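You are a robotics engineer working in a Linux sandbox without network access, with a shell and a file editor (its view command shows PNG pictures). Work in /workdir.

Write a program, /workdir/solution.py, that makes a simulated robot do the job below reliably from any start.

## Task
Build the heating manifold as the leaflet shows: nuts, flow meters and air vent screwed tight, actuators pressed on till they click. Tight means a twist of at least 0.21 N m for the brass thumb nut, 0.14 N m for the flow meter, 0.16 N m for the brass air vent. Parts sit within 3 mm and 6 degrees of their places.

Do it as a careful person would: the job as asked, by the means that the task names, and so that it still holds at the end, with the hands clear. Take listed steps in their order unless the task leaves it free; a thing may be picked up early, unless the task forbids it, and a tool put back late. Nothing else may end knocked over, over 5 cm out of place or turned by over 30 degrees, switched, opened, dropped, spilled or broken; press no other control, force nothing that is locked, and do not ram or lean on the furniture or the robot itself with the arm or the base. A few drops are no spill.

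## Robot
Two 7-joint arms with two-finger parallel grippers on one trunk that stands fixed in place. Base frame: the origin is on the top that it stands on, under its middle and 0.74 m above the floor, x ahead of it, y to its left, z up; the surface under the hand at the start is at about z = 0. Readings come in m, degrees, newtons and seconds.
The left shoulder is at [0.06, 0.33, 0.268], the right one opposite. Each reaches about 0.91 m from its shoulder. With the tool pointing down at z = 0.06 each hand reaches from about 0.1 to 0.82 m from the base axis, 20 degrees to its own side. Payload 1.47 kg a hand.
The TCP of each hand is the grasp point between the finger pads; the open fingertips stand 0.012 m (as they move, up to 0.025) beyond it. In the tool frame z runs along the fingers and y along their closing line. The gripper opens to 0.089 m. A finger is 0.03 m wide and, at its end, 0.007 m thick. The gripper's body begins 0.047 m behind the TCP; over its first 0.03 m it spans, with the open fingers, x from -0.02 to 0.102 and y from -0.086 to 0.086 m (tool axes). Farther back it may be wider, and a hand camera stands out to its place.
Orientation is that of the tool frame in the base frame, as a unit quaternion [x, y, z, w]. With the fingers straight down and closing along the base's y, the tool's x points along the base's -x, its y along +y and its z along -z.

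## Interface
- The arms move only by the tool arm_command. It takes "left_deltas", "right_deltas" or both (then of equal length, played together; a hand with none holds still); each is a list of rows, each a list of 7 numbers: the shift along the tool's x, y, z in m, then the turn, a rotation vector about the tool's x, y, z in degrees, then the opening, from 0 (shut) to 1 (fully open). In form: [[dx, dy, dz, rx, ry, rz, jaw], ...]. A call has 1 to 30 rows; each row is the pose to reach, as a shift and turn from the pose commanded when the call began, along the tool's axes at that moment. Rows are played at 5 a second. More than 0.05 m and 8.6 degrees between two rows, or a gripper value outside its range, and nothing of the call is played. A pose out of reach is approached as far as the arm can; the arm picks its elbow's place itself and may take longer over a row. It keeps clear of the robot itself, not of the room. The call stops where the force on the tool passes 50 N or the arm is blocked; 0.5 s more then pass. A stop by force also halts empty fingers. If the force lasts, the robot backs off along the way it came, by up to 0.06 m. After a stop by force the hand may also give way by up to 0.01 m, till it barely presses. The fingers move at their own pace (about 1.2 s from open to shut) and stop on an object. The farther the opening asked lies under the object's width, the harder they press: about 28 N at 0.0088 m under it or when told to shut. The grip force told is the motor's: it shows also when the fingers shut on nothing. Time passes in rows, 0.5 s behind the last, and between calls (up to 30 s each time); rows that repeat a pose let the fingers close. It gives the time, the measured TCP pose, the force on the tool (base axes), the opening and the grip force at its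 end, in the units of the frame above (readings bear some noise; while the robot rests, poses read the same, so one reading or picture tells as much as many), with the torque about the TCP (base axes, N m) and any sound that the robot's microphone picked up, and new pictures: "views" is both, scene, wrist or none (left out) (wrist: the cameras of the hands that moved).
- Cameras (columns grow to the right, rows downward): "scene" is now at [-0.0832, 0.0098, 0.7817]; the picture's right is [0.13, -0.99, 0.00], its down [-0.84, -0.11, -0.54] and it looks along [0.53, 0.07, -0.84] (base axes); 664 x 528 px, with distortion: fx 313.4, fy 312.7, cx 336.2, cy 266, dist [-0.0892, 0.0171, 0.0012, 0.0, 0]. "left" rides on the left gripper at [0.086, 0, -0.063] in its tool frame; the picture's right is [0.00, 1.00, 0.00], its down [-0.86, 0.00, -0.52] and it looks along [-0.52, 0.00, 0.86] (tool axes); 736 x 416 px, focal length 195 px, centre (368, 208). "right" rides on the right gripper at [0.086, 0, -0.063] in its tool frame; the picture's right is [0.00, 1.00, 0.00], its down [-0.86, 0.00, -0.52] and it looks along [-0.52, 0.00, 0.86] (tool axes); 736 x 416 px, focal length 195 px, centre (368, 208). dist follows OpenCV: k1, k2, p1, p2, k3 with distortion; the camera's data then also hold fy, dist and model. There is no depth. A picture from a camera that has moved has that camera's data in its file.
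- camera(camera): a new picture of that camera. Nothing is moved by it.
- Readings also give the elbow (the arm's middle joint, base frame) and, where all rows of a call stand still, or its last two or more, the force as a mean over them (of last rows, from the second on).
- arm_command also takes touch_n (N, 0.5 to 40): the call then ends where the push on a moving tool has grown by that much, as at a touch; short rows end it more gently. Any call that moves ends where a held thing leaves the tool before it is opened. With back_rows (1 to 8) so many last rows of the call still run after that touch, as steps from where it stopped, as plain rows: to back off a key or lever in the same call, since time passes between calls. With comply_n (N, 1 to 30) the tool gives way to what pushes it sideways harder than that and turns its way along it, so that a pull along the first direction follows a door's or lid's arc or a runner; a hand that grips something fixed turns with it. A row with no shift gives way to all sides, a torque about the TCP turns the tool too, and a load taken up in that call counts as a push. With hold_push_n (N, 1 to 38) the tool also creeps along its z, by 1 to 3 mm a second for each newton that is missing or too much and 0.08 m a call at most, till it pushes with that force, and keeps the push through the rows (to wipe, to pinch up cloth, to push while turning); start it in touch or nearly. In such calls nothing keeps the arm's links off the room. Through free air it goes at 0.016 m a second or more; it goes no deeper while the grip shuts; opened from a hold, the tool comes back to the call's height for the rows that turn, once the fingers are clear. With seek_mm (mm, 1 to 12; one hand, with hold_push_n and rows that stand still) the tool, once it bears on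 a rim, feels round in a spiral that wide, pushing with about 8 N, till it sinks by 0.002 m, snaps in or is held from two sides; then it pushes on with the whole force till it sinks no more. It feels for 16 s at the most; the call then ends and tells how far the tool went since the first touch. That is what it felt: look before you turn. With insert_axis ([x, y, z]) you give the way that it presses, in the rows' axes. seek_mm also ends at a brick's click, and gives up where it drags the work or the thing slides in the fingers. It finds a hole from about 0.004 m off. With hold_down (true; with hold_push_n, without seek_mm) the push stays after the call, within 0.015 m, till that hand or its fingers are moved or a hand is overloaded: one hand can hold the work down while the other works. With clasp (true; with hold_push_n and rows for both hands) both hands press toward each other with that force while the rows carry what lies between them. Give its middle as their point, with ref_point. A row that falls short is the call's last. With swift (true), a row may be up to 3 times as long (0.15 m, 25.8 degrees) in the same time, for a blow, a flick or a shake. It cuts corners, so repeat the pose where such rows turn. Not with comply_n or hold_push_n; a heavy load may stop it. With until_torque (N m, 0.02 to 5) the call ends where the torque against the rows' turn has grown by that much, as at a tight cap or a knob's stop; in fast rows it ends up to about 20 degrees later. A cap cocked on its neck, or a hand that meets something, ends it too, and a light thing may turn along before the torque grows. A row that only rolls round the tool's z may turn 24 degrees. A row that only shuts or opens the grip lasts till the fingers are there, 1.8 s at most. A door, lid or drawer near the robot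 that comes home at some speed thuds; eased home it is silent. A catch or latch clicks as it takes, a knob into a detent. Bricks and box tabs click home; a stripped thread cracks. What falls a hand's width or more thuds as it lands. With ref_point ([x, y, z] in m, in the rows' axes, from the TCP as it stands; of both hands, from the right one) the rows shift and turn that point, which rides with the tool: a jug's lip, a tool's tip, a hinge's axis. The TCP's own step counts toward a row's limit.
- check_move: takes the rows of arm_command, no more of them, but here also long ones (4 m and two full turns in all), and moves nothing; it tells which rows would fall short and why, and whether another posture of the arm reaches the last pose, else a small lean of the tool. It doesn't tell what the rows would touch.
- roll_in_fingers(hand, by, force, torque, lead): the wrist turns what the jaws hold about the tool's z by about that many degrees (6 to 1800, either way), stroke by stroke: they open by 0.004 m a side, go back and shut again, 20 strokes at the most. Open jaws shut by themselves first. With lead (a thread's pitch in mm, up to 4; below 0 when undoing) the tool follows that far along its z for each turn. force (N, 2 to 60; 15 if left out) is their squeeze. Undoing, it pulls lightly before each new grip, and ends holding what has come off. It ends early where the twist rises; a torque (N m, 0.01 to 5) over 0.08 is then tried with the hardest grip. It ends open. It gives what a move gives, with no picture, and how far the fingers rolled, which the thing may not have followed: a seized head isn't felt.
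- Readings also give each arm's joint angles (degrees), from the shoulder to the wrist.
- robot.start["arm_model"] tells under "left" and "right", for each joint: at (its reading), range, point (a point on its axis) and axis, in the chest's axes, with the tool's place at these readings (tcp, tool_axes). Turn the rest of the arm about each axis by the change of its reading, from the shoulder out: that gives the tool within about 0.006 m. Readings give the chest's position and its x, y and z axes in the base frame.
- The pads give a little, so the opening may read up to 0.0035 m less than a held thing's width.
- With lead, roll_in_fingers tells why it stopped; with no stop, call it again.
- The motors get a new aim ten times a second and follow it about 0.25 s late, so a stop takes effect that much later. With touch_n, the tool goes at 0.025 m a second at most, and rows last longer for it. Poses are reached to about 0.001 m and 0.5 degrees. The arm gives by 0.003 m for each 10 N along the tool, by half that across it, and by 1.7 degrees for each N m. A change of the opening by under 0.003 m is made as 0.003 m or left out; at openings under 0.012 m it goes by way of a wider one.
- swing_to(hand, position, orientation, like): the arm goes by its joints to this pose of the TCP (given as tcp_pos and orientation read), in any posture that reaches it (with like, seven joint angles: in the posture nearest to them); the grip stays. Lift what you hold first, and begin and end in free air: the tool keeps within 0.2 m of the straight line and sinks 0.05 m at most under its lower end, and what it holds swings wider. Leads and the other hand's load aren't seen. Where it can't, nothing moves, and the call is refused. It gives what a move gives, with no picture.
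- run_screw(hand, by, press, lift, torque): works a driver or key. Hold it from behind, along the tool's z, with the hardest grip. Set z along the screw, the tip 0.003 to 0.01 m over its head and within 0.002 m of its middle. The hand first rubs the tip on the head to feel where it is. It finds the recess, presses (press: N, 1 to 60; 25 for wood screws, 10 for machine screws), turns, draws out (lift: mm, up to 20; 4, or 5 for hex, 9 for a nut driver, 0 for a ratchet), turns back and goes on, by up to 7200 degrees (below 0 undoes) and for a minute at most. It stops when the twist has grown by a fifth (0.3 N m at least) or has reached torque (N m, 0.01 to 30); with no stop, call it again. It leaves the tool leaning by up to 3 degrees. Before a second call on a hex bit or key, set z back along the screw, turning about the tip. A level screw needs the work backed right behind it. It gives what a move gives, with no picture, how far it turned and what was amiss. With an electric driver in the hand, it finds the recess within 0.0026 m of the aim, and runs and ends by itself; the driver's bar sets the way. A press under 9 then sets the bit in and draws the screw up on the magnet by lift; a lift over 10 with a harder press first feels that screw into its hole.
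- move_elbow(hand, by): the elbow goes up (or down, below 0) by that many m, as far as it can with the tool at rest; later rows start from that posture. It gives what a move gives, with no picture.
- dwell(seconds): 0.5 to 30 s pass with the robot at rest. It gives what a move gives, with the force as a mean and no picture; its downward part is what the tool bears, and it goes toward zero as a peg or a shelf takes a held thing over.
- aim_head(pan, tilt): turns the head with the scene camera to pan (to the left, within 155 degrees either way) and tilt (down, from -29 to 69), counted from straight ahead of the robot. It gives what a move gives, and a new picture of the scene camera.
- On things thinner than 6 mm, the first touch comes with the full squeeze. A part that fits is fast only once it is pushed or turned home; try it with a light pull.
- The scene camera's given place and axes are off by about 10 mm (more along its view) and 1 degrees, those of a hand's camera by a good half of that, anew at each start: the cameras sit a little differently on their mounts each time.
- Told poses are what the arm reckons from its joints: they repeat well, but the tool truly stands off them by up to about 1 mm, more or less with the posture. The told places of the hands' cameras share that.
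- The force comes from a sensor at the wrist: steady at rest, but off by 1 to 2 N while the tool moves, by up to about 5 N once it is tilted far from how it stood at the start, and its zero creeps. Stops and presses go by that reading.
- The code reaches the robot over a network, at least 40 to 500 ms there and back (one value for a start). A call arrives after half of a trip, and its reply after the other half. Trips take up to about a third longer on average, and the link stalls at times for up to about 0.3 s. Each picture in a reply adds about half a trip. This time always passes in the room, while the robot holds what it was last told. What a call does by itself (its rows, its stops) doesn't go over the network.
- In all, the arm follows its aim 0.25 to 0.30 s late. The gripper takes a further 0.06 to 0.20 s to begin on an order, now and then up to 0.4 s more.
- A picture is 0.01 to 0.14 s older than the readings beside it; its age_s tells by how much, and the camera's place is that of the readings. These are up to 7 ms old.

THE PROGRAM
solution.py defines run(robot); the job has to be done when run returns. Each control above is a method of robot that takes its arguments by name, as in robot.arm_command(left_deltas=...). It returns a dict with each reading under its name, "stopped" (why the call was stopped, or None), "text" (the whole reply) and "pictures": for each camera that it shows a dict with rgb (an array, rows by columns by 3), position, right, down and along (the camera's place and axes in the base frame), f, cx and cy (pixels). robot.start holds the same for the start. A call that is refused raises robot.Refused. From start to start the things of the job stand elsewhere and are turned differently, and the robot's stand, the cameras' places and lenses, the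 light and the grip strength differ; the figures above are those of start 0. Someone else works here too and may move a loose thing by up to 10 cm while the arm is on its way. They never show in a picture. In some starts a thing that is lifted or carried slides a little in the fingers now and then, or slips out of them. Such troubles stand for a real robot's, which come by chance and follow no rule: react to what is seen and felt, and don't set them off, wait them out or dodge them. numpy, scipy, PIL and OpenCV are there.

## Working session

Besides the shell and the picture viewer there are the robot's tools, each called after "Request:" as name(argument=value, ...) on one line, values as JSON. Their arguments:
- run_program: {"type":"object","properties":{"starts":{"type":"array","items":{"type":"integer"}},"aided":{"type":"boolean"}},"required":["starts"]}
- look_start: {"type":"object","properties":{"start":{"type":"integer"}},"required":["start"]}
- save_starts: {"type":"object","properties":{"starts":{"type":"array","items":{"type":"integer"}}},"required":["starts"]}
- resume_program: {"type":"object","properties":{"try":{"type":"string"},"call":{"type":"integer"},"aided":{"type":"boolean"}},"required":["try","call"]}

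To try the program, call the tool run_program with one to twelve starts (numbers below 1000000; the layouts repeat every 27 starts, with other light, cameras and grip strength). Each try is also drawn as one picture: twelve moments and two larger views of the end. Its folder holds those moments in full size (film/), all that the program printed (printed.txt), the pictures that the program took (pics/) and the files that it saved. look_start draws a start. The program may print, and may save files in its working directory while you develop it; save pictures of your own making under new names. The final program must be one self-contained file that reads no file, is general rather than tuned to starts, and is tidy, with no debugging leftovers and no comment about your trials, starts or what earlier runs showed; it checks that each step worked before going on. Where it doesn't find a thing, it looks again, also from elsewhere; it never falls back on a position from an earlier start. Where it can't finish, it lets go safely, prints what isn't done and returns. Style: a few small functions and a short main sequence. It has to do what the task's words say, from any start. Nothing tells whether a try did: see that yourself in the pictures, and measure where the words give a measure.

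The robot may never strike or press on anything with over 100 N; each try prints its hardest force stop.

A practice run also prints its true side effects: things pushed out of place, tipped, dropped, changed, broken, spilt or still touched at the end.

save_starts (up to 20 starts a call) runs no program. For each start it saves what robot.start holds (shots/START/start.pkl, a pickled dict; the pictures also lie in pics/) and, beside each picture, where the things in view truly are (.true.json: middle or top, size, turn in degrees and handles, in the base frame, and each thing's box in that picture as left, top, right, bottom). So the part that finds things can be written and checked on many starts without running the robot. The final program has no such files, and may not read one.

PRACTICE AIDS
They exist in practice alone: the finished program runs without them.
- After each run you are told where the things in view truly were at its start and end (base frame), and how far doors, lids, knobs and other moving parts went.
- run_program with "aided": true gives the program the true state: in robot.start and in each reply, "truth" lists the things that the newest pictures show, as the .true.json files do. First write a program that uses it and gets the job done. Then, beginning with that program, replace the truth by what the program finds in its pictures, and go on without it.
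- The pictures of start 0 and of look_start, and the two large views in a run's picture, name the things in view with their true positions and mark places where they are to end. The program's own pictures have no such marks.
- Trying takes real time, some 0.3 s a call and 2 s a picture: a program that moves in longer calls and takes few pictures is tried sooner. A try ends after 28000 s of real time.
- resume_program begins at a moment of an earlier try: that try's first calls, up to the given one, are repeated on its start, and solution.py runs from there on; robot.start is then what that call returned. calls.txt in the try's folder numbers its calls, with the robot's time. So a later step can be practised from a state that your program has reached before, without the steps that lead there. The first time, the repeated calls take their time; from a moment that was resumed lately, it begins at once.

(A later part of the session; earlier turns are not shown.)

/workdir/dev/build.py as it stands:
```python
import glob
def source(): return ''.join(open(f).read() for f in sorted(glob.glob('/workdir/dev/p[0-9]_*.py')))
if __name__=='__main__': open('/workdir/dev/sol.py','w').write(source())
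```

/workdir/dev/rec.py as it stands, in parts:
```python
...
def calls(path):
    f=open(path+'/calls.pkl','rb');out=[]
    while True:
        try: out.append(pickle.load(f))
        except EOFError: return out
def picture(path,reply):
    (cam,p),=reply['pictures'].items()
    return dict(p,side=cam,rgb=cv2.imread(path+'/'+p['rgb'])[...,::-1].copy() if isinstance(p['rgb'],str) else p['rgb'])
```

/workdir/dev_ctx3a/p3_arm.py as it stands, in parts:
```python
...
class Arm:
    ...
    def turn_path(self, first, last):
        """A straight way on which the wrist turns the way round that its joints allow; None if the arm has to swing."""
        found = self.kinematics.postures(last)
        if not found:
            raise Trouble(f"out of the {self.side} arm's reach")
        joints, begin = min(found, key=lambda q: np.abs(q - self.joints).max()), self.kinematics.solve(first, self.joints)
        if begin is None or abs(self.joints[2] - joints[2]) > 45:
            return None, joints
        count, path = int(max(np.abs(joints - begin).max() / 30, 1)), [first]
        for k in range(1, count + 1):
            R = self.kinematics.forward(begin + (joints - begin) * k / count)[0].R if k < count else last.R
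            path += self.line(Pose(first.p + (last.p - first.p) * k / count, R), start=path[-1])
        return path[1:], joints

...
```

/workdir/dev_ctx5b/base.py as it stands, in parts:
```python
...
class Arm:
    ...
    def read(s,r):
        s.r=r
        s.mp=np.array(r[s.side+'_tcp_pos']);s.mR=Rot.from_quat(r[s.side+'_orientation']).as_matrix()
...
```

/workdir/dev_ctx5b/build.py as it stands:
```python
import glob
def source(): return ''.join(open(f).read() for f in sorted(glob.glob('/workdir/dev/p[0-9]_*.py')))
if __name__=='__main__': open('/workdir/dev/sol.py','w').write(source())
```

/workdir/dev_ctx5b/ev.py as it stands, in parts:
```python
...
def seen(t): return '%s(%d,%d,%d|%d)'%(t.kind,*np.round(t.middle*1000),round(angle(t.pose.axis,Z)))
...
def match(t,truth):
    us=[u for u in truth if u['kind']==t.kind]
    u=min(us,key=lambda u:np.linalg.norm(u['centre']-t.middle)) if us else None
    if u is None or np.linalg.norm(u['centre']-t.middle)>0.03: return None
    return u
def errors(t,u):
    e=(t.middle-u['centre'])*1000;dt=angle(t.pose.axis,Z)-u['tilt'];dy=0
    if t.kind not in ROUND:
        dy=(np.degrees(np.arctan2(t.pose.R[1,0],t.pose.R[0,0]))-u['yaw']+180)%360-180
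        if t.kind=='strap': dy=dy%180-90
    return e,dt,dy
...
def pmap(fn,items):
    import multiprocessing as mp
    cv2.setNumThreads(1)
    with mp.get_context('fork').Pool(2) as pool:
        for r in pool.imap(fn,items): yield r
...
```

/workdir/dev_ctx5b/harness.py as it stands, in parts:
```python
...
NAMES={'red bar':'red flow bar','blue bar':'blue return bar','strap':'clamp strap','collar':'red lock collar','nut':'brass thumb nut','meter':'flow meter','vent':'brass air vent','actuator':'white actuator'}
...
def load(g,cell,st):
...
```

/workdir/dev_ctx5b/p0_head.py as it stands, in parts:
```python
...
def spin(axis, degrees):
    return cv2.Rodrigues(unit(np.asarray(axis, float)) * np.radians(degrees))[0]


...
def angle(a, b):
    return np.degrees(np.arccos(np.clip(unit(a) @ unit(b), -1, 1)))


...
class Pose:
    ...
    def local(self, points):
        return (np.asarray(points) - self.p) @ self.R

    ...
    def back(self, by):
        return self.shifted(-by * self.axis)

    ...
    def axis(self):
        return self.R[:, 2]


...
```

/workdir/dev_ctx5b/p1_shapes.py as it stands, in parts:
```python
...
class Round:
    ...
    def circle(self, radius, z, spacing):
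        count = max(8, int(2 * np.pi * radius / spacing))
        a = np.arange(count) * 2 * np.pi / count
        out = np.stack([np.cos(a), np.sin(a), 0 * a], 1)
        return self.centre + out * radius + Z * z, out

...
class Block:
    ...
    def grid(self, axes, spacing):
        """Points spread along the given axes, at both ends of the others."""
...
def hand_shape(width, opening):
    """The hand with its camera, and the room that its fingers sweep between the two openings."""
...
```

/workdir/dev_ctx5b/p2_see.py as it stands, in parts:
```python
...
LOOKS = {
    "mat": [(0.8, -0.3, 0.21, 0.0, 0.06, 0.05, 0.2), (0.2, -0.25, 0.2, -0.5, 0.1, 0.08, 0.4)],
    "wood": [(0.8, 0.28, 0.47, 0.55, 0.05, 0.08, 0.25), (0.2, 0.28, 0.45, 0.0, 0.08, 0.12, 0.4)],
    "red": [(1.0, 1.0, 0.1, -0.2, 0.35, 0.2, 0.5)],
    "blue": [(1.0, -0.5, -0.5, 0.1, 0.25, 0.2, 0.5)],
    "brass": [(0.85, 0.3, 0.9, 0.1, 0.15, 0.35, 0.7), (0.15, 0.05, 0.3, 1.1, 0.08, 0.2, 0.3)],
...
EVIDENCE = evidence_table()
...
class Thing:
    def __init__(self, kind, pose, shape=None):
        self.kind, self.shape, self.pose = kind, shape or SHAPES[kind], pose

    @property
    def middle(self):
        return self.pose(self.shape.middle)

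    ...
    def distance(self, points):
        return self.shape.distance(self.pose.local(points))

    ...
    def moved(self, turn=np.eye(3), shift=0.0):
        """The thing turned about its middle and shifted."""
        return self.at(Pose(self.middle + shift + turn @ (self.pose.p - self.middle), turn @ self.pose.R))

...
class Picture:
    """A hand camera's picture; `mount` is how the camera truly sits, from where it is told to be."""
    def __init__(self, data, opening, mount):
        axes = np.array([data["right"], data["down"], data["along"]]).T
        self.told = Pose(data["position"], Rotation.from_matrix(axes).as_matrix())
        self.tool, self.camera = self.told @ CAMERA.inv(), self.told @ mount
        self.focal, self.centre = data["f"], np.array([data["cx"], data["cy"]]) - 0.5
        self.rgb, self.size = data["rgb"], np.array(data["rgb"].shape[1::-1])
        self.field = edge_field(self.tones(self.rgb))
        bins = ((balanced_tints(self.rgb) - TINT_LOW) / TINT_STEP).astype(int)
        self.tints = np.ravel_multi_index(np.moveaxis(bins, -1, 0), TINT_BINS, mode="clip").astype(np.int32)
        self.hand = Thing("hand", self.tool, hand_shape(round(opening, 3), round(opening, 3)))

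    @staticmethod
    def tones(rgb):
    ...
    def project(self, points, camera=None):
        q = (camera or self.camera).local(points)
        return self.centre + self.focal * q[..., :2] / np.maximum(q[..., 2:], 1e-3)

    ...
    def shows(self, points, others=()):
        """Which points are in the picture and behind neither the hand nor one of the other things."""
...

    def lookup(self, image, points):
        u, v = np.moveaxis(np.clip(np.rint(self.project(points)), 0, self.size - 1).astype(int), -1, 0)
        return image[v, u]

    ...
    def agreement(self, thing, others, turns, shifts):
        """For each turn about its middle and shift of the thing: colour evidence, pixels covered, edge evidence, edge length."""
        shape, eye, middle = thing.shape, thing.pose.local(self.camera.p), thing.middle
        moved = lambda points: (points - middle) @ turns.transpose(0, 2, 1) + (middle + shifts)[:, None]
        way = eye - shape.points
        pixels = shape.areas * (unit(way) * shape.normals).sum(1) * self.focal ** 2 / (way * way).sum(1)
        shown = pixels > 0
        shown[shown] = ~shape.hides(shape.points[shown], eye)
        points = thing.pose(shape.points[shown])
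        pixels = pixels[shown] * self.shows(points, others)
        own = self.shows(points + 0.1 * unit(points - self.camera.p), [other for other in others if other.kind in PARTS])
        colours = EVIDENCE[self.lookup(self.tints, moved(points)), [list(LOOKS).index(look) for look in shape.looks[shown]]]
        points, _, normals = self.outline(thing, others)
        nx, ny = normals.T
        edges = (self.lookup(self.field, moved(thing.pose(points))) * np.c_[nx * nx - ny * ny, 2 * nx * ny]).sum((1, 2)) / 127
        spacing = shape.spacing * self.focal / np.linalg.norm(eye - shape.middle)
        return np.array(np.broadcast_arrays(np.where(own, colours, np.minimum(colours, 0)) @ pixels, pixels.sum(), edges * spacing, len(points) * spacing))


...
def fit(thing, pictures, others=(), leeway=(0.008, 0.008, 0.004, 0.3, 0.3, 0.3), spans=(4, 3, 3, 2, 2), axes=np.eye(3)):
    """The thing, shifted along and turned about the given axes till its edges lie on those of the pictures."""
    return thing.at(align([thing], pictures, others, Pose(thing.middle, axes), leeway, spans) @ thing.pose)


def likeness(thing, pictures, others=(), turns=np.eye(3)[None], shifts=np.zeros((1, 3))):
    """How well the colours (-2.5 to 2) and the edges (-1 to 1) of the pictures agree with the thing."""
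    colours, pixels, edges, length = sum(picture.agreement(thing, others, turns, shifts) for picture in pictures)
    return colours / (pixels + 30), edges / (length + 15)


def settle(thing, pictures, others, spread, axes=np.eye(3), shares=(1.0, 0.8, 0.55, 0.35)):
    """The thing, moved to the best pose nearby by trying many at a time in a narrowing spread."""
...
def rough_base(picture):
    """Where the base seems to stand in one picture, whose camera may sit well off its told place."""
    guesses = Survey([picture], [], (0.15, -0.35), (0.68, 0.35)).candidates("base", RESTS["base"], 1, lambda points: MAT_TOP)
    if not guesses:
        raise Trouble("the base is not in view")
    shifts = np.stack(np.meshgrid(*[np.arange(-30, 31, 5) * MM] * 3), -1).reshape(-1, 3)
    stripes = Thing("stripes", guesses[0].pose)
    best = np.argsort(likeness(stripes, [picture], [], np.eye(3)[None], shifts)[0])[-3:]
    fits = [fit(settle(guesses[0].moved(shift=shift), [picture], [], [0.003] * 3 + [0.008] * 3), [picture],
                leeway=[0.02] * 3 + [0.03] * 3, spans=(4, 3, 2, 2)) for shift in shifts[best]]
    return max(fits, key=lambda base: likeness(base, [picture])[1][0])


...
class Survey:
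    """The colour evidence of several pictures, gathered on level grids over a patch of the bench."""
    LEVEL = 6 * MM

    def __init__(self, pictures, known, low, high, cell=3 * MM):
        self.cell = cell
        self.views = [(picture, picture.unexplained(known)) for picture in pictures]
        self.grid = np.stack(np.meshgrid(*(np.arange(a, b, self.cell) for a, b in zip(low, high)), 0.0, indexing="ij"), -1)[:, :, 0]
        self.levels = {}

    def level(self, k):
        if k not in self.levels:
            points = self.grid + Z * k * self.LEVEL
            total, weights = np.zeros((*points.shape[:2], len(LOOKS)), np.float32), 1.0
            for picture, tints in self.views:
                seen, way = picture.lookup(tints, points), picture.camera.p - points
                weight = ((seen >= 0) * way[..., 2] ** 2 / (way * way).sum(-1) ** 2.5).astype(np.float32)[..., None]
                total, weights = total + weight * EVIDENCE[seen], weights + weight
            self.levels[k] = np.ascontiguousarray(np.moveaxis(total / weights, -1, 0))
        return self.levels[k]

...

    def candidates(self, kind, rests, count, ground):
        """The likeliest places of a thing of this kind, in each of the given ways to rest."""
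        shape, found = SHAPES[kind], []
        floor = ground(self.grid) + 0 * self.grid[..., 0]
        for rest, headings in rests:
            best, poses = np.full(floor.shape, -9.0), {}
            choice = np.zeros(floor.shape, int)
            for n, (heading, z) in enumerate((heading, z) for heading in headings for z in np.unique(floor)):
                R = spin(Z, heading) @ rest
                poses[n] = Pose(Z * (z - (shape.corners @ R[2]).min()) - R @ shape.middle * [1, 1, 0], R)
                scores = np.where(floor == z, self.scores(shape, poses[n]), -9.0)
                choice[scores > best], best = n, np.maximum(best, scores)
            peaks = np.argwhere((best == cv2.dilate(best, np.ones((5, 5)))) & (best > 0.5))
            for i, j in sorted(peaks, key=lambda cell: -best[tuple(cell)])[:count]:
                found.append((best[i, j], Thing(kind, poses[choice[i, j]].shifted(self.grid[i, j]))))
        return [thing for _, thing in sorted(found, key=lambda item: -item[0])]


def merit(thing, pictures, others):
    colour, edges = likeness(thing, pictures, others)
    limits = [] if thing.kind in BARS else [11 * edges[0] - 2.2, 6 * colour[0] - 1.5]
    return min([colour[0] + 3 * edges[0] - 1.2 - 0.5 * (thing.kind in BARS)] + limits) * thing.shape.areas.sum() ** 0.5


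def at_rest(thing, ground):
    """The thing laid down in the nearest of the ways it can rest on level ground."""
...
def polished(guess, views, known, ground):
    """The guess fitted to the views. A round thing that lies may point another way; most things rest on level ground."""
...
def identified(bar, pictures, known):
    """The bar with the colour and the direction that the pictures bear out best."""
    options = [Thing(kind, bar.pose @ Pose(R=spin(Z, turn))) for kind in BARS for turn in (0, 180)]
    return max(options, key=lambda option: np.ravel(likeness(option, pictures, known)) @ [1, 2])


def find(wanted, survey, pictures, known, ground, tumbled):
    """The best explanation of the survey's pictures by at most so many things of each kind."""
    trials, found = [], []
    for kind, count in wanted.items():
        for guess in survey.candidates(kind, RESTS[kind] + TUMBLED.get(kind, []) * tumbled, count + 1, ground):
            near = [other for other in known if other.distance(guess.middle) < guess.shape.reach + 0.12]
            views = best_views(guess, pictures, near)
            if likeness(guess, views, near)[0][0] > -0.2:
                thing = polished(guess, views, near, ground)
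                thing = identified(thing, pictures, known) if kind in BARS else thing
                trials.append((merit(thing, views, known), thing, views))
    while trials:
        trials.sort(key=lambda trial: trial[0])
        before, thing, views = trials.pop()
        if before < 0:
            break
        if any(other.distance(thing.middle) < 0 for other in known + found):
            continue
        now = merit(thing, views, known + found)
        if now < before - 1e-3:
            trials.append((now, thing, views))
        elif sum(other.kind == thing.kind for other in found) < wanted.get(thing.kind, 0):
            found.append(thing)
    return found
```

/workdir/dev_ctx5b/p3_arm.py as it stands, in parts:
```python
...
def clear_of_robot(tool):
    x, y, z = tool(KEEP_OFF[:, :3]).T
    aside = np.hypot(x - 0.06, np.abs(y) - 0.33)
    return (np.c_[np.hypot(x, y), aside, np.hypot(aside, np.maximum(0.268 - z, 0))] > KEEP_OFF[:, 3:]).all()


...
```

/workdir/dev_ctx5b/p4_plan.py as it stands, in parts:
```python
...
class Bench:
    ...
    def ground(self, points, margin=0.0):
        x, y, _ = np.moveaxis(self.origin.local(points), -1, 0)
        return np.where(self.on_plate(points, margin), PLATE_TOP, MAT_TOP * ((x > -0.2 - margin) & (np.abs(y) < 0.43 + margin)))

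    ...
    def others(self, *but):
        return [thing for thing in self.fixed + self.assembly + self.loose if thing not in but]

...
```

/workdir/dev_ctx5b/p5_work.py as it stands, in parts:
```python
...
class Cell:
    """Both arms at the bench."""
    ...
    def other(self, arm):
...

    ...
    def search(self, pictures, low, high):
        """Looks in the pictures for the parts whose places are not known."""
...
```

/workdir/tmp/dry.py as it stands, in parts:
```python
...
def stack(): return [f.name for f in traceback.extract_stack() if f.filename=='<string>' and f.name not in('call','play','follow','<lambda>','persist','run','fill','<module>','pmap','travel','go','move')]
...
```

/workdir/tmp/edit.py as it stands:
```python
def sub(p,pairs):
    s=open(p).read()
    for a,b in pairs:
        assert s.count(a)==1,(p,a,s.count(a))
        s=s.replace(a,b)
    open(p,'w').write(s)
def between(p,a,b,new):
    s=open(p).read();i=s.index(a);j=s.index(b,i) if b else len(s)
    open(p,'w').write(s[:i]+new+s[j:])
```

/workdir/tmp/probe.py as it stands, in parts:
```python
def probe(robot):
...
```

```bash
cd /workdir && cat >> dev/ev.py <<'E'
import harness,rec,glob,types
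KINDS={v:k for k,v in harness.NAMES.items()}
def records(run,labels):
    """yields (record, cell, pictures newest last, truth) for the records of a run"""
    path='/workdir/runs/'+run;cs=rec.calls(path);f=open(path+'/records.pkl','rb')
    while True:
        try: r=pickle.load(f)
        except EOFError: return
        if r['label'] not in labels: continue
        c=Cell.__new__(Cell);c.arms=[types.SimpleNamespace(side=s) for s in('left','right')];harness.load(globals(),c,r)
        idx=[i for i in range(max(1,r['index']-6),r['index']+1) if cs[i][0]=='camera'][-(1 if r['label']=='hold' else 2):];pics=[];truth=[]
        for i in idx:
            d=rec.picture(path,cs[i][2]);a=c.arms[d['side']=='right']
            w=next(x[2][d['side']+'_grip_width'] for x in cs[i::-1] if d['side']+'_grip_width' in x[2])
            pics.append(Picture(d,w,a.mount));truth+=[dict(t,kind=KINDS.get(t['name'],t['name'])) for t in cs[i][2].get('truth',[])]
        k,p,R=r['thing'];yield r,c,Thing(k,Pose(p,R)),pics,truth
RUNS=lambda pat:[os.path.basename(p) for p in sorted(glob.glob('/workdir/runs/'+pat))]
E
cat > tmp/slide1.py <<'E'
exec(open('/workdir/dev/ev.py').read())
def job(run):
    out=[]
    for r,c,t,pics,truth in records(run,('hold',)):
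        u=match(t,truth)
        if u is None: continue
        p=pics[-1];e=(u['centre']-t.middle)@p.tool.R*1000
        zs=np.arange(-4,21);xs=np.arange(-6,7,2);ys=(-1.5,0,1.5)
        sh=np.array([[x,y,z] for x in xs for y in ys for z in zs])*MM@p.tool.R.T
        col,edg=likeness(t,[p],[],np.eye(3)[None],sh)
        out.append((run[-3:],r['n'],t.kind,c.arms[r['side']=='right'].grasp.fits,angle(p.tool.axis,-Z),e,col.reshape(7,3,25),edg.reshape(7,3,25)))
    return out
pickle.dump(sum(pmap(job,RUNS('023_*')),[]),open('/workdir/tmp/slide.pkl','wb'))
E
export OMP_NUM_THREADS=1 OPENBLAS_NUM_THREADS=1; time python3 tmp/slide1.py; cat > tmp/slide2.py <<'E'
import pickle,numpy as np,collections
d=pickle.load(open('/workdir/tmp/slide.pkl','rb'));zs=np.arange(-4,21)
for wc,we in((1,0),(0,1),(1,1),(1,2),(1,4)):
    res=collections.defaultdict(list)
    for run,n,k,fits,tilt,e,col,edg in d:
        s=(wc*col+we*edg)[3].max(0)-0.002*np.abs(zs);res[k].append(zs[s.argmax()]-e[2])
    print(wc,we,' | '.join('%s %.1f %.1f %.0f'%(k[:6],np.median(v),np.percentile(np.abs(v),90),np.abs(v).max()) for k,v in res.items()))
for run,n,k,fits,tilt,e,col,edg in d:
    s=(col+2*edg)[3].max(0);z=zs[s.argmax()]
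    if abs(e[2])>3.5 or abs(z-e[2])>3.5: print(run,n,k,fits,round(tilt),e.round(1),'est',z,'gain %.2f'%(s.max()-s[4]),'col %.2f %.2f'%(col[3,1,4],col[3,1,s.argmax()]))
E
python3 tmp/slide2.py
```

```text
1 0 red ba 0.9 3.1 7 | blue b 1.3 3.4 6 | strap 0.0 2.3 5 | nut 0.5 2.3 4 | meter 2.1 4.7 7 | collar 1.1 2.4 3 | vent 0.2 2.1 3 | actuat 0.9 1.9 2 | red th 1.2 1.6 4 | blue t 0.7 2.1 2
0 1 red ba 0.4 6.9 10 | blue b -0.2 10.3 13 | strap 0.5 1.8 3 | nut 0.6 1.9 3 | meter 0.5 2.6 9 | collar 0.3 1.4 3 | vent 0.3 1.1 1 | actuat 0.9 1.4 3 | red th 1.2 2.6 3 | blue t 0.7 1.6 2
1 1 red ba 0.9 3.1 7 | blue b 1.0 3.5 5 | strap 0.5 1.8 4 | nut 0.5 1.9 3 | meter 1.7 4.2 7 | collar 0.8 1.6 3 | vent 0.1 0.8 1 | actuat 0.8 1.9 2 | red th 1.2 1.6 3 | blue t 0.7 1.8 2
1 2 red ba 1.0 3.1 7 | blue b 1.0 3.2 5 | strap 0.5 1.8 3 | nut 0.5 1.9 3 | meter 1.2 3.2 5 | collar 0.7 1.5 3 | vent 0.2 0.8 1 | actuat 0.8 1.4 2 | red th 1.2 2.6 3 | blue t 0.7 1.8 2
1 4 red ba 1.0 3.1 7 | blue b 1.0 4.5 11 | strap 0.5 1.8 3 | nut 0.6 1.9 3 | meter 0.8 2.9 9 | collar 0.6 1.4 3 | vent 0.3 1.0 1 | actuat 0.9 1.4 2 | red th 1.2 2.6 3 | blue t 0.7 1.6 2
135 80 blue bar True 0 [ 0.  -0.7  0.3] est 5 gain 0.19 col 1.79 1.75
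135 83 blue bar True 0 [-1.3  0.3 12.9] est 16 gain 0.79 col 1.06 1.75
135 115 blue bar True 0 [-3.2 -0.1  4.2] est 6 gain 0.17 col 1.55 1.83
135 384 meter True 0 [ 1.2  0.9 -2.6] est 1 gain 0.15 col 1.08 1.18
138 465 meter False 0 [-0.7  0.5 -1.5] est 2 gain 0.11 col 1.52 1.65
140 299 meter False 33 [4.9 0.5 9.2] est 13 gain 1.16 col 0.05 0.93
141 237 meter True 0 [ 1.5 -0.5  0.4] est 4 gain 0.19 col 1.54 1.60
141 321 meter False 15 [ 1.7  1.1 -4.2] est -3 gain 0.01 col 1.06 1.03
141 336 meter True 0 [-1.   0.3 -1.8] est 3 gain 0.08 col 1.15 1.19
147 83 blue bar True 0 [-1.8  0.4 -0.4] est 4 gain 0.02 col 1.85 1.83
147 285 meter True 61 [ 0.9 -0.9 -2.2] est 3 gain 0.07 col 1.27 1.44
147 307 meter False 0 [ 1.4 -0.3 -1.5] est 3 gain 0.13 col 1.07 1.23
147 349 meter False 1 [ 2.4  0.1 -2.8] est 1 gain 0.15 col 1.10 1.26
147 363 meter False 1 [ 0.5  0.  -4.9] est -3 gain 0.26 col 1.07 1.25
147 381 meter False 1 [ 0.8  0.7 -4.2] est -2 gain 0.16 col 1.29 1.35
147 395 meter False 1 [ 1.   0.1 -1.5] est 3 gain 0.43 col 0.76 1.19
147 409 meter False 0 [ 0.7 -0.1 -3.8] est -2 gain 0.01 col 1.36 1.40
147 497 meter False 2 [ 0.   0.3 -5.1] est -2 gain 0.22 col 1.01 1.01
148 125 strap True 0 [-2.8 -1.   4.9] est 5 gain 0.54 col 1.70 1.81
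148 249 meter True 0 [-1.  -0.9 -2.2] est 2 gain 0.03 col 1.15 1.29
150 83 red bar True 3 [-2.4  0.5  0.3] est 7 gain 0.34 col 1.64 1.63
150 85 red bar True 0 [-2.2  0.9 -0. ] est 7 gain 0.13 col 1.89 1.62
153 80 blue bar True 1 [-1.4 -0.5 10.1] est 14 gain 1.01 col 0.75 1.83
153 82 blue bar True 0 [-2.8 -0.6 11. ] est 14 gain 1.05 col 0.72 1.83
153 112 blue bar True 1 [-2.4  0.6  4.9] est 7 gain 0.37 col 1.45 1.82
153 114 blue bar True 0 [-1.1 -1.1  4. ] est 5 gain 0.36 col 1.48 1.88
156 452 meter False 1 [-0.9 -0.1  5.2] est 6 gain 1.14 col 0.08 0.79
156 629 meter False 0 [ 0.7 -1.  -0.7] est 4 gain 0.05 col 1.52 1.65
156 647 meter False 0 [ 0.9 -0.2 -0.5] est 4 gain 0.13 col 1.51 1.62
156 675 meter False 0 [-0.1 -0.1 -2.1] est 3 gain 0.05 col 1.65 1.81
real	0m15.366s
user	0m28.716s
sys	0m0.545s
```

```bash
cd /workdir && cat > tmp/look1.py <<'E'
import sys
exec(open('/workdir/dev/ev.py').read())
if len(sys.argv)>2: exec(open(sys.argv[2]).read())
def job(run):
    out=[]
    for r,c,t,pics,truth in records(run,('look',)):
        if not re.search(sys.argv[1],t.kind): continue
        b=c.bench;old=min(b.loose,key=lambda o:np.linalg.norm(o.middle-t.middle));others=b.others(old)
        new=polished(old,pics,others,b.ground);u=match(new,truth)
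        if u is None: continue
        e,dt,dy=errors(new,u);out.append((run[-3:],r['n'],t.kind,u['tilt'],e,dt,dy,np.ravel(likeness(new,pics,others))))
    return out
import re
d=sum(pmap(job,RUNS(os.environ.get('RUNS','023_*'))),[]);res=collections.defaultdict(list)
for run,n,k,tilt,e,dt,dy,lk in d:
    res[k].append([*e,dt,dy,*lk])
    if np.linalg.norm(e)>4 or abs(dt)>7 or abs(dy)>2.5 or lk[0]<0.6 or lk[1]<0.25: print(run,n,k,tilt,e.round(1),round(dt),round(dy,1),lk.round(2))
for k,v in res.items():
    v=np.array(v);print('%-16s'%k,len(v),'mean',v.mean(0).round(1),'rms',np.sqrt((v[:,:5]**2).mean(0)).round(1))
E
export OMP_NUM_THREADS=1 OPENBLAS_NUM_THREADS=1; time python3 tmp/look1.py .
```

```text
135 232 nut 0 [-1.6  1.  -0.2] 7 0 [1.84 0.74]
136 142 nut 0 [ 0.5  0.8 -2.1] 10 0 [1.84 0.65]
136 261 meter 97 [ 3.1 -1.1 -2.3] -1 0 [1.25 0.37]
136 739 red thermometer 0 [ 1.2  1.3 -1.7] 10 0 [1.85 0.67]
138 297 meter 97 [-2.3 -1.1 -3.4] 0 0 [1.2 0.3]
141 315 meter 97 [-2.9  0.2 -4.4] 6 0 [1.16 0.35]
147 301 meter 0 [ 0.9  0.2 -1.1] 1 0 [0.58 0.45]
147 315 meter 0 [ 0.   0.4 -2.8] 0 0 [0.56 0.46]
147 357 meter 0 [ 0.3 -0.4 -4. ] 0 0 [0.81 0.47]
147 375 meter 0 [ 1.1  0.5 -3.8] 1 0 [0.81 0.46]
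147 417 meter 0 [ 1.  -0.1  0. ] 0 0 [0.6  0.47]
147 491 meter 0 [ 0.6 -0.2 -4.4] 2 0 [0.68 0.47]
148 137 nut 0 [ 0.2 -1.1 -1. ] 9 0 [1.76 0.67]
148 179 nut 0 [-0.6 -0.9 -1.2] 12 0 [1.75 0.72]
148 327 meter 85 [0.1 1.  1.1] -8 0 [1.46 0.35]
152 55 red bar 18 [-1.9 -4.  -2.1] -14 0.8 [1.2 0.3]
156 187 nut 15 [-0.9  0.6 -3.2] -1 0 [0.49 0.55]
156 280 meter 97 [ 1.2  2.4 -3.1] 3 0 [1.17 0.37]
red bar          12 mean [ 0.5 -0.3  0.  -0.7 -0.1  1.7  0.5] rms [1.2 1.3 0.8 4.2 0.4]
blue bar         14 mean [ 0.7  0.1 -0.5  0.9 -0.2  1.6  0.5] rms [1.3 0.8 0.7 1.1 0.3]
strap            30 mean [ 0.2  0.3 -0.3  0.4  0.1  1.8  0.7] rms [0.6 1.  1.  1.2 0.3]
nut              27 mean [ 0.2  0.1 -0.4  1.3  0.   1.7  0.7] rms [0.7 0.7 0.9 3.7 0. ]
meter            120 mean [-0.2  0.  -0.9  0.4  0.   1.1  0.4] rms [0.9 0.9 1.5 1.5 0. ]
collar           24 mean [ 0.4  0.1 -0.6  0.2  0.   1.9  0.7] rms [0.8 0.8 0.7 1.3 0. ]
vent             6 mean [ 0.4 -0.5 -0.2 -0.4  0.   1.9  0.5] rms [0.7 1.3 0.4 1.  0. ]
actuator         8 mean [ 0.1  0.  -0.6 -0.2  0.   1.8  0.5] rms [0.9 1.3 0.9 0.5 0. ]
red thermometer  7 mean [-0.1  0.  -1.3  1.2  0.   1.9  0.7] rms [0.7 0.9 1.5 3.8 0. ]
blue thermometer 6 mean [ 0.3  0.4 -1.1  1.1  0.   1.9  0.7] rms [0.8 0.6 1.2 1.9 0. ]
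real	0m41.498s
user	1m20.992s
sys	0m0.398s
```

```bash
cd /workdir && cp -r dev dev_ctx6a && python3 - <<'E'
exec(open('tmp/edit.py').read())
between('dev/p2_see.py','def polished(','def identified(','''def polished(guess, views, known, ground):
    """The guess fitted to the views. A thing that lies may be turned another way; one that has nothing to lean on rests level."""
    judge = lambda thing: merit(thing, views, known)
    spread, axes, starts = np.r_[0.003, 0.003, 0.002, np.array([0.005, 0.005, 0.007]) / guess.shape.reach], np.eye(3), [guess]
    if guess.kind not in ROUND:
        spread, axes = np.array([0.003, 0.003, 0.002, 0.08, 0.025, 0.03]), guess.pose.R
        starts += [guess.moved(spin(axes[:, 0], roll)) for roll in (-20, 20) if guess.kind in BARS]
    elif abs(guess.pose.axis[2]) < 0.5:
        turns = range(0, 360, 45) if guess.kind in ("actuator", "vent") else (0, 180)
        starts = [settle(guess.moved(spin(Z, turn)), views[:2], known, spread * [1, 1, 0.5, 0.3, 0.3, 1], shares=(1.0, 0.7)) for turn in turns]
        starts = sorted(starts, key=judge)[-2:]
    free = max((fit(settle(start, views, known, spread, axes), views, known, spans=(3, 2, 2)) for start in starts), key=judge)
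    level = fit(at_rest(free, ground), views, known, (0.008, 0.008, 0.0005, 0.003, 0.003, 0.3), (3, 2, 2))
    corners = free.corners
    may_lean = np.ptp(ground(corners)) > 0 or any(other.distance(corners).min() < 3 * MM for other in known)
    return level if judge(level) > judge(free) - (0.06 if may_lean else 0.3) * abs(judge(free)) else free


''')
E
export OMP_NUM_THREADS=1 OPENBLAS_NUM_THREADS=1; time python3 tmp/look1.py .
```

```text
141 315 meter 97 [-2.9  0.2 -4.4] 6 0 [1.16 0.35]
147 301 meter 0 [0.9 0.2 0. ] 0 0 [0.53 0.45]
147 315 meter 0 [ 0.6  0.5 -0. ] 0 0 [0.51 0.46]
147 329 meter 0 [1.2 0.6 0. ] 0 0 [0.54 0.44]
147 343 meter 0 [ 1.1  0.6 -0. ] 0 0 [0.57 0.45]
147 375 meter 0 [1.1 0.6 0. ] 0 0 [0.54 0.46]
147 389 meter 0 [ 0.8 -0.1  0. ] 0 0 [0.57 0.45]
147 403 meter 0 [ 0.7 -0.3 -0. ] 0 0 [0.57 0.46]
147 417 meter 0 [ 1.  -0.1  0. ] 0 0 [0.6  0.47]
147 449 meter 0 [ 0.6 -0.2  0. ] 0 0 [0.45 0.46]
147 477 meter 0 [ 0.5 -0.1 -0. ] 0 0 [0.49 0.45]
147 491 meter 0 [ 0.9 -0.1  0. ] 0 0 [0.6  0.44]
148 75 blue bar 0 [ 1.1 -0.1 -4.3] 0 -0.2 [1.68 0.43]
148 117 strap 4 [ 1.3 -1.8  3.3] 1 0.1 [1.89 0.75]
148 327 meter 85 [0.1 1.  1.1] -8 0 [1.46 0.35]
153 160 strap 0 [ 0.7 -2.8  2.4] 15 0.2 [1.89 0.61]
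156 187 nut 15 [-0.9  0.6 -3.2] -1 0 [0.49 0.55]
red bar          12 mean [ 0.6  0.   0.   1.3 -0.1  1.7  0.5] rms [1.3 0.8 0.9 2.2 0.4]
blue bar         14 mean [ 0.6 -0.  -0.9  2.2 -0.1  1.6  0.5] rms [1.4 0.7 1.5 3.2 0.3]
strap            30 mean [ 0.2  0.1 -0.1  1.   0.1  1.8  0.7] rms [0.6 1.  1.1 3.  0.3]
nut              27 mean [ 0.3  0.1 -0.2 -0.1  0.   1.7  0.7] rms [0.6 0.8 0.7 0.2 0. ]
meter            120 mean [-0.1  0.  -0.2  0.   0.   1.   0.4] rms [0.9 0.8 0.7 1.2 0. ]
collar           24 mean [ 0.4  0.1 -0.5 -0.   0.   1.9  0.7] rms [0.8 0.8 0.7 0.4 0. ]
vent             6 mean [ 0.4 -0.5 -0.2 -0.4  0.   1.9  0.5] rms [0.7 1.3 0.4 1.  0. ]
actuator         8 mean [ 0.1  0.  -0.6 -0.2  0.   1.8  0.5] rms [0.9 1.3 0.9 0.5 0. ]
red thermometer  7 mean [-0.1  0.1 -1.1 -0.2  0.   1.9  0.7] rms [0.7 1.1 1.4 0.6 0. ]
blue thermometer 6 mean [ 0.3  0.3 -0.8  0.2  0.   1.9  0.7] rms [0.8 0.5 0.8 0.4 0. ]
real	0m53.936s
user	1m44.294s
sys	0m0.393s
```

```bash
cd /workdir && python3 - <<'E'
exec(open('tmp/edit.py').read())
sub('dev/p2_see.py',[('''        spread, axes = np.array([0.003, 0.003, 0.002, 0.08, 0.025, 0.03]), guess.pose.R
        starts += [guess.moved(spin(axes[:, 0], roll)) for roll in (-20, 20) if guess.kind in BARS]
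''','''        spread, axes = np.array([0.003, 0.003, 0.002, 0.03, 0.025, 0.035]), guess.pose.R
        starts += [guess.moved(spin(axes[:, 0], roll)) for roll in (-22, -11, 11, 22) if guess.kind in BARS]
'''),('''    level = fit(at_rest(free, ground), views, known, (0.008, 0.008, 0.0005, 0.003, 0.003, 0.3), (3, 2, 2))
    corners = free.corners
    may_lean = np.ptp(ground(corners)) > 0 or any(other.distance(corners).min() < 3 * MM for other in known)
    return level if judge(level) > judge(free) - (0.06 if may_lean else 0.3) * abs(judge(free)) else free
''','''    level, propped = at_rest(free, ground), any(other.distance(free.corners).min() < 3 * MM for other in known)
    level = level.moved(shift=Z * propped * max(0.0, free.middle[2] - level.middle[2]))
    level = fit(level, views, known, (0.008, 0.008, 0.003 if propped else 0.0005, 0.003, 0.003, 0.3), (3, 2, 2))
    doubt = 0.08 if propped or np.ptp(ground(free.corners)) else 0.3
    return level if judge(level) > judge(free) - doubt * abs(judge(free)) else free
''')])
E
export OMP_NUM_THREADS=1 OPENBLAS_NUM_THREADS=1; time python3 tmp/look1.py . | grep -v "^147.*meter 0"
```

```text
141 315 meter 97 [-2.9  0.2 -4.4] 6 0 [1.16 0.35]
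147 75 blue bar 0 [ 1.6  1.2 -0.1] 8 -0.4 [1.59 0.57]
148 327 meter 85 [0.1 1.  1.1] -8 0 [1.46 0.35]
156 187 nut 15 [-0.9  0.6 -3.2] -1 0 [0.49 0.55]
red bar          12 mean [ 0.5 -0.1  0.1  0.5 -0.2  1.7  0.5] rms [1.2 0.7 0.6 2.3 0.4]
blue bar         14 mean [ 0.5  0.3 -0.1  1.2 -0.2  1.6  0.5] rms [1.4 0.7 0.5 2.7 0.3]
strap            30 mean [ 0.1  0.3 -0.2  0.3  0.1  1.8  0.7] rms [0.6 0.9 1.3 1.5 0.3]
nut              27 mean [ 0.3  0.1 -0.2 -0.1  0.   1.7  0.7] rms [0.6 0.8 0.7 0.2 0. ]
meter            120 mean [-0.2  0.  -0.2  0.   0.   1.   0.4] rms [0.9 0.8 0.7 1.2 0. ]
collar           24 mean [ 0.4  0.1 -0.5 -0.   0.   1.9  0.7] rms [0.8 0.8 0.7 0.4 0. ]
vent             6 mean [ 0.4 -0.5 -0.2 -0.4  0.   1.9  0.5] rms [0.7 1.3 0.4 1.  0. ]
actuator         8 mean [ 0.1  0.  -0.6 -0.2  0.   1.8  0.5] rms [0.9 1.3 0.9 0.5 0. ]
red thermometer  7 mean [-0.1  0.1 -1.1 -0.2  0.   1.9  0.7] rms [0.7 1.1 1.4 0.6 0. ]
blue thermometer 6 mean [ 0.3  0.3 -0.8  0.2  0.   1.9  0.7] rms [0.8 0.5 0.8 0.4 0. ]
real	0m59.583s
user	1m54.572s
sys	0m0.357s
```

```bash
cd /workdir && export OMP_NUM_THREADS=1 OPENBLAS_NUM_THREADS=1 && python3 - <<'E'
import pickle,collections,re
exec(open('dev/ev.py').read())
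d=pickle.load(open('runs/022_start4/probe.pkl','rb'))+pickle.load(open('runs/022_start21/probe.pkl','rb'))
P=np.array([[0,27,15],[0,-27,15]])*MM
for own in (1,-1,0):
    ok=[]
    for side,o,p,R,j,r in d:
        if o!=own: continue
        tool=Pose(p,R);s=1 if side=='left' else -1
        c=np.array([0.06,0.33*s*own])*abs(own)
        dist=np.linalg.norm(tool(P)[:,:2]-c,axis=1).min()*1000
        if dist<112 and clear_of_robot(tool) and clear_of_robot(tool.back(.06)) and ('every' in r['text'] or 'row 2 (row 2' in r['text']): ok.append((round(dist),'ok' if 'every' in r['text'] else r['text'].split('short by ')[1][:5]))
    print(own,sorted(ok)[:22])
cs=rec.calls('runs/023_start150');k=-1
for n,kw,r in cs:
    k+='refused' not in r
    if k in (326,338,408):
        s='left' if 'left_deltas' in kw else 'right';tool=Pose(r[s+'_tcp_pos'],Rotation.from_quat(r[s+'_orientation']).as_matrix())
        print(k,np.linalg.norm(tool(P)[:,:2]-[.06,-.33],axis=1)*1000,np.linalg.norm(tool(KEEP_OFF[:,:3])[:,:2]-[.06,-.33],axis=1).round(3))
E
cat tmp/dry.py
```

```text
1 [(99, 'ok'), (104, 'ok'), (105, 'ok'), (105, 'ok'), (105, 'ok'), (105, 'ok'), (107, 'ok'), (107, 'ok'), (108, 'ok'), (109, 'ok'), (110, 'ok'), (111, 'ok'), (111, 'ok'), (111, 'ok')]
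-1 [(93, '0.01 '), (98, 'ok'), (99, 'ok'), (103, 'ok'), (104, 'ok'), (108, 'ok'), (110, 'ok'), (110, 'ok'), (111, 'ok'), (111, 'ok'), (112, 'ok')]
0 [(68, '0.01 '), (76, 'ok'), (76, 'ok'), (78, 'ok'), (79, 'ok'), (80, 'ok'), (81, 'ok'), (84, 'ok'), (85, 'ok'), (89, 'ok'), (90, 'ok'), (95, 'ok'), (95, 'ok'), (96, 'ok'), (97, 'ok'), (98, 'ok'), (98, 'ok'), (99, 'ok'), (99, 'ok'), (100, 'ok'), (100, 'ok'), (100, 'ok')]
326 [106.57096567  95.65618601] [0.133 0.119 0.217 0.175 0.202 0.24 ]
338 [107.29490165  96.09807234] [0.134 0.119 0.218 0.176 0.203 0.241]
408 [136.19618402 127.77453488] [0.157 0.145 0.244 0.188 0.208 0.236]
"""kinematic dry run of the whole job: paths, reach and collisions"""
exec(open('/workdir/dev/ev.py').read())
import traceback,types
LOG=[];CELL=[None];VERB='-v' in sys.argv
def stack(): return [f.name for f in traceback.extract_stack() if f.filename=='<string>' and f.name not in('call','play','follow','<lambda>','persist','run','fill','<module>','pmap','travel','go','move')]
def log(*w):
    s=' '.join(map(str,w))
    if not LOG or LOG[-1][:40]!=s[:40]: LOG.append(s)
class Stub:
    class Refused(Exception): pass
    def __init__(s,start):
        s.start=start;s.t=0;s.k={d:Kinematics(start,d) for d in('left','right')};s.q={d:np.array(start[d+'_joint angles'],float) for d in s.k}
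        s.pose={d:Pose(start[d+'_tcp_pos'],Rotation.from_quat(start[d+'_orientation']).as_matrix()) for d in s.k};s.w={d:FULL_OPEN for d in s.k};s.block={d:0 for d in s.k};s.heard='';s.n=0
    def reply(s,stopped=None,**k):
        r=dict(stopped=stopped,text='head pan'+' '*200,heard=s.heard,**k);s.heard='';s.n+=1;s.t+=.7
        for d in s.k: r.update({d+'_tcp_pos':s.pose[d].p,d+'_orientation':Rotation.from_matrix(s.pose[d].R).as_quat(),d+'_joint angles':s.q[d],d+'_ft_force':np.zeros(3),d+'_grip_width':s.w[d]})
        return r
    def dwell(s,seconds): s.t+=seconds;return s.reply()
    def roll_in_fingers(s,hand,by,**k): s.t+=by*.04;s.w[hand]=s.w[hand]+0;return s.reply('torque',**{'fingers rolled':by/2})
    def swing_to(s,hand,position,orientation,like):
        log('SWING',hand,stack()[-2:],s.q[hand].round(),np.round(like));s.pose[hand]=Pose(position,Rotation.from_quat(orientation).as_matrix());s.q[hand]=np.array(like);return s.reply()
    def arm_command(s,left_deltas=None,right_deltas=None,**o):
        d='left' if left_deltas else 'right';p0=last=s.pose[d];names=stack()
        if 'hold_push_n' in o and 'seek_mm' not in o: s.heard='snap'
        for row in left_deltas or right_deltas:
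            p=p0.nudged(np.r_[row[:3],np.radians(row[3:6])]);st=last.step_to(p);last=p;s.t+=.2
            if np.linalg.norm(st[:3])>.05 or np.degrees(np.linalg.norm(st[3:]))>8.6: log('ROW TOO LONG',names[-2:],st.round(3));raise s.Refused('long')
            global MARGINS,KEEP_OFF
            m,ko=MARGINS,KEEP_OFF;MARGINS=0*m+.5;KEEP_OFF=ko-np.array([0,0,0,1,1,1])*.012
            q=s.k[d].solve(p,s.q[d]);ok=clear_of_robot(p);MARGINS,KEEP_OFF=m,ko
            if q is None or not ok: log('SHORT','ik' if q is None else 'keepoff',d,names[-2:],(p.p*1000).round(),'tilt %.0f'%angle(p.axis,-Z),s.q[d].round());continue
            if np.abs(q-s.q[d]).max()>50: log('JUMP',d,names[-2:],s.q[d].round(),q.round())
            s.q[d],s.pose[d]=q,p;want=row[6]*FULL_OPEN
            if want>s.block[d]: s.block[d]=0
            w=max(want,s.block[d]);s.w[d]=w if 'grip' in names else s.w[d]+np.clip(w-s.w[d],-.015,.015)
            if 'grip' not in names: s.collide(d,names)
        return s.reply()
    def collide(s,d,names):
        c=CELL[0]
        if not c or not c.bench: return
        arm=c.arms[d=='right'];o=c.other(arm);hand=hand_for(s.pose[d],round(s.w[d]/2,3)*2,0);movers=[hand]
        if arm.held and names[-1] not in('poke','feel','take','slide_on'): movers.append(arm.held.at(s.pose[d]@arm.held.pose))
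        others=[t for t in c.bench.others() if t.kind!='robot' or True]+[hand_for(s.pose[o.side],round(s.w[o.side]/2,3)*2,0)]+([o.held.at(s.pose[o.side]@o.held.pose)] if o.held else [])
        for m in movers:
            if c.bench.headroom(m)<(0 if m is hand else -.003) and 'lay_down' not in names: log('GROUND',m.kind,names[-2:],round(c.bench.headroom(m)*1000,1))
            for t in others:
                if np.linalg.norm(t.middle-m.middle)<t.shape.reach+m.shape.reach and not('click_on' in names and t.kind=='actuator'):
                    g=gap_between(m,t.corners)
                    if g<-.0015: log('HIT',m.kind,t.kind,names[-2:],d,round(g*1000,1),(s.pose[d].p*1000).round(),seen(t))
def note(*w):
    if w[0] in('TROUBLE','laid down','push') or VERB and w[0] in('take',): log(*w,*([f.name for f in traceback.extract_tb(w[1].__traceback__)][2:] if w[0]=='TROUBLE' else []))
def restore(cell,done): CELL[0]=cell;return False
def tail(arm): return ''
Arm.look=lambda s:types.SimpleNamespace(tool=s.pose,told=Pose())
likeness=lambda *a,**k:(np.ones(1),np.ones(1))
fit=settle=lambda t,*a,**k:t
Cell.refresh=Cell.track=lambda *a:None
_close,_feel=Cell.close_on,Arm.feel
def close_on(s,arm,thing,grasp):
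    g=arm.grip
    def grip(o): arm.robot.block[arm.side]=grasp.width;g(o)
    arm.grip=grip
    try: _close(s,arm,thing,grasp)
    finally: del arm.grip
Cell.close_on=close_on
def feel(s,goal,force,step=.004):
    n=stack()[-1]
    if n=='push' and force==10:
        t=min(CELL[0].bench.loose,key=lambda t:np.linalg.norm(t.middle-s.pose.p));t.pose=t.pose.shifted((goal.p-s.pose.p)*.75);t.pose=at_rest(t,CELL[0].bench.ground).pose
    return _feel(s,goal.shifted(Z*{'poke':.006+.005*(force==3),'lay_down':.008,'click_on':.008}.get(n,0)),force,step)
Arm.feel=feel
def one(k):
    global rough_base,calibrate
    st,b=layout(k);LOG.clear();loose=b.loose;CELL[0]=None;t0=time.process_time()
    rough_base=lambda p:b.base;calibrate=lambda ps:(Pose(),b.origin,0.1)
    def search(s,*a): s.bench.loose=[t for t in loose]
    Cell.search=search
    r=Stub(st);import io
    with contextlib.redirect_stdout(io.StringIO()) as f:
        try: run(r)
        except Exception: log(traceback.format_exc()[-600:])
    return '\n  '.join(['L%d cpu %.0f sim %.0f calls %d %s'%(k,time.process_time()-t0,r.t,r.n,f.getvalue().strip()[:90])]+[l[:200] for l in LOG[:60 if VERB else 14]])
for r in pmap(one,[int(a) for a in sys.argv[1:] if a!='-v'] or range(27)): print(r,flush=True)
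```

```bash
cd /workdir && python3 - <<'E'
exec(open('tmp/edit.py').read())
P='dev/p2_see.py'
sub(P,[('''        self.kind, self.shape, self.pose = kind, shape or SHAPES[kind], pose
''','''        self.kind, self.shape, self.pose = kind, shape or SHAPES[kind], pose
        self.mounted = False
'''),
('''        self.hand = Thing("hand", self.tool, hand_shape(round(opening, 3), round(opening, 3)))
''','''        self.hand = Thing("hand", self.tool, hand_shape(round(opening, 3), round(opening, 3)))
        self.background = np.zeros(self.tints.shape, np.float32)
'''),
('''    def lookup(self, image, points):''','''    def explain(self, things):
        """Notes how well each pixel agrees with these things, as that much of its colour speaks for nothing that lies on them."""
        masks = {look: np.zeros(self.tints.shape, np.uint8) for look in LOOKS}
        for thing in things:
            points = thing.pose(thing.shape.points)
            shown = self.shows(points, things)
            radii = 1.2 * thing.shape.spacing * self.focal / self.camera.local(points[shown])[:, 2] + 1
            for uv, radius, look in zip(self.project(points[shown]), radii, thing.shape.looks[shown]):
                cv2.circle(masks[look], np.rint(uv).astype(int).tolist(), int(radius), 1, -1)
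        self.background = np.maximum(0, (EVIDENCE[self.tints] * np.stack(list(masks.values()), -1)).max(-1))

    def lookup(self, image, points):'''),
('''[other for other in others if other.kind in PARTS])
        colours = EVIDENCE[self.lookup(self.tints, moved(points)), [list(LOOKS).index(look) for look in shape.looks[shown]]]
''','''[other for other in others if other.kind in PARTS and not other.mounted])
        colours = EVIDENCE[self.lookup(self.tints, moved(points)), [list(LOOKS).index(look) for look in shape.looks[shown]]]
        colours = np.maximum(colours - self.lookup(self.background, moved(points)), -2.5)
'''),
('''Survey([picture], [], (0.15, -0.35), (0.68, 0.35)).candidates("base", RESTS["base"], 1, lambda points: MAT_TOP)''',
 '''Survey([picture], [], (0.15, -0.35), (0.68, 0.35), lambda grid: [(MAT_TOP, True)]).candidates("base", RESTS["base"], 1)'''),
('''    """The colour evidence of several pictures, gathered on level grids over a patch of the bench."""''',
 '''    """The colour evidence of several pictures, gathered on level grids over a patch of the bench.

    `floors` gives, for the grid, the heights on which things may rest, each with the cells where that is so.
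    """'''),
('''known, low, high, cell=3 * MM):
        self.cell = cell
''','''known, low, high, floors, cell=3 * MM):
        self.cell = cell
'''),
('''        self.levels = {}
''','''        self.floors, self.levels = floors(self.grid), {}
'''),
('''                total, weights = total + weight * EVIDENCE[seen], weights + weight
''','''                evidence = np.maximum(EVIDENCE[seen] - picture.lookup(picture.background, points)[..., None], -2.5)
                total, weights = total + weight * evidence, weights + weight
'''),
('''    def candidates(self, kind, rests, count, ground):''','''    def candidates(self, kind, rests, count):'''),
('''        floor = ground(self.grid) + 0 * self.grid[..., 0]
        for rest, headings in rests:
            best, poses = np.full(floor.shape, -9.0), {}
            choice = np.zeros(floor.shape, int)
            for n, (heading, z) in enumerate((heading, z) for heading in headings for z in np.unique(floor)):
''','''        for rest, headings in rests:
            best, choice, poses = np.full(self.grid.shape[:2], -9.0), np.zeros(self.grid.shape[:2], int), {}
            for n, (heading, (z, cells)) in enumerate(itertools.product(headings, self.floors)):
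'''),
('np.where(floor == z, self.scores','np.where(cells, self.scores'),
('count + 1, ground):','count + 1):'),
])
E
cat > tmp/top1.py <<'E'
"""take a mounted part out of the known ones and look for it on the assembly"""
exec(open('/workdir/dev/ev.py').read())
def on_top(b,pics,wanted):
    for t in b.assembly: t.mounted=True
    for p in pics: p.explain(b.assembly)
    c=b.base.pose.p[:2];out=[]
    for kind,n in wanted.items():
        s=Survey(pics,b.fixed+b.loose,c-[.11,.18],c+[.11,.18],lambda g:[(z,True) for z in np.arange(0.015,0.115,0.012)],(6 if kind in BARS else 3)*MM)
        out+=find({kind:n},s,pics,b.others(),b.ground,True)
    return out
def job(run):
    out=[]
    for k,(r,c,t,pics,truth) in enumerate(records(run,('confirm',))):
        if (k+int(run[-3:]))%6: continue
        t0=time.process_time();b=c.bench;f=on_top(b,pics,{t.kind:1})
        out.append('%s %d %s -> %s %.0fs'%(run[-3:],r['n'],seen(t),[(seen(x),round(np.linalg.norm(x.middle-t.middle)*1000),np.ravel(likeness(x,pics,b.others())).round(2).tolist()) for x in f],time.process_time()-t0))
    return out
if __name__=='__main__':
  for o in pmap(job,['023_start135','023_start136','023_start141','023_start148','023_start150','023_start158']): print('\n'.join(o),flush=True)
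E
export OMP_NUM_THREADS=1 OPENBLAS_NUM_THREADS=1; time python3 tmp/top1.py
```

```text
135 182 strap(408,-38,80|0) -> [] 3s
135 312 meter(453,100,112|0) -> [('meter(454,100,106|0)', 6, [0.36, 0.36])] 1s
135 451 collar(453,48,102|0) -> [] 1s
135 596 actuator(363,102,107|0) -> [('actuator(363,100,105|0)', 3, [0.94, 0.57])] 3s
135 731 actuator(363,-1,107|0) -> [('actuator(363,-1,105|0)', 2, [0.79, 0.59])] 3s
136 116 strap(411,88,80|0) -> [] 3s
136 245 meter(455,49,117|0) -> [] 1s
136 391 collar(456,50,102|0) -> [] 1s
136 571 actuator(365,53,107|0) -> [('actuator(365,53,105|0)', 2, [0.96, 0.61])] 2s
136 713 actuator(365,-47,107|0) -> [('actuator(365,-48,105|0)', 1, [1.1, 0.56])] 3s
141 134 strap(408,-137,80|0) -> [] 3s
141 263 meter(455,1,112|0) -> [('meter(453,2,95|3)', 17, [0.4, 0.32])] 1s
141 405 collar(454,-50,102|0) -> [] 2s
141 537 actuator(365,1,107|0) -> [('actuator(365,-1,105|0)', 2, [0.77, 0.59])] 1s
141 655 actuator(364,-102,107|0) -> [('actuator(364,-101,104|0)', 3, [0.89, 0.6])] 4s
148 112 strap(409,40,80|0) -> [] 3s
148 263 meter(455,-1,117|0) -> [('meter(453,-1,108|4)', 9, [0.36, 0.39])] 1s
148 407 collar(454,0,102|0) -> [] 1s
148 572 actuator(364,1,106|0) -> [('actuator(364,1,105|0)', 2, [0.9, 0.51])] 3s
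148 690 actuator(364,-101,106|0) -> [('actuator(364,-100,105|0)', 2, [0.96, 0.56])] 4s
150 73 blue bar(364,50,61|0) -> [('blue bar(366,50,62|6)', 2, [1.08, 0.55])] 10s
150 210 nut(408,-38,100|0) -> [] 2s
150 453 meter(455,0,117|0) -> [('meter(455,1,110|4)', 7, [0.61, 0.45])] 1s
150 575 vent(456,178,109|0) -> [('vent(453,179,106|0)', 4, [0.43, 0.54])] 1s
150 694 actuator(365,52,107|0) -> [('actuator(365,52,105|0)', 1, [0.63, 0.63])] 3s
158 205 nut(408,140,100|0) -> [('nut(408,139,105|180)', 5, [1.72, 0.42])] 1s
158 334 meter(454,51,117|0) -> [] 1s
158 460 collar(454,1,102|0) -> [] 1s
158 600 actuator(364,52,109|0) -> [('actuator(365,52,106|0)', 3, [0.93, 0.55])] 3s
158 696 red thermometer(453,-76,94|0) -> [] 1s
real	0m48.300s
user	1m27.548s
sys	0m0.379s
```

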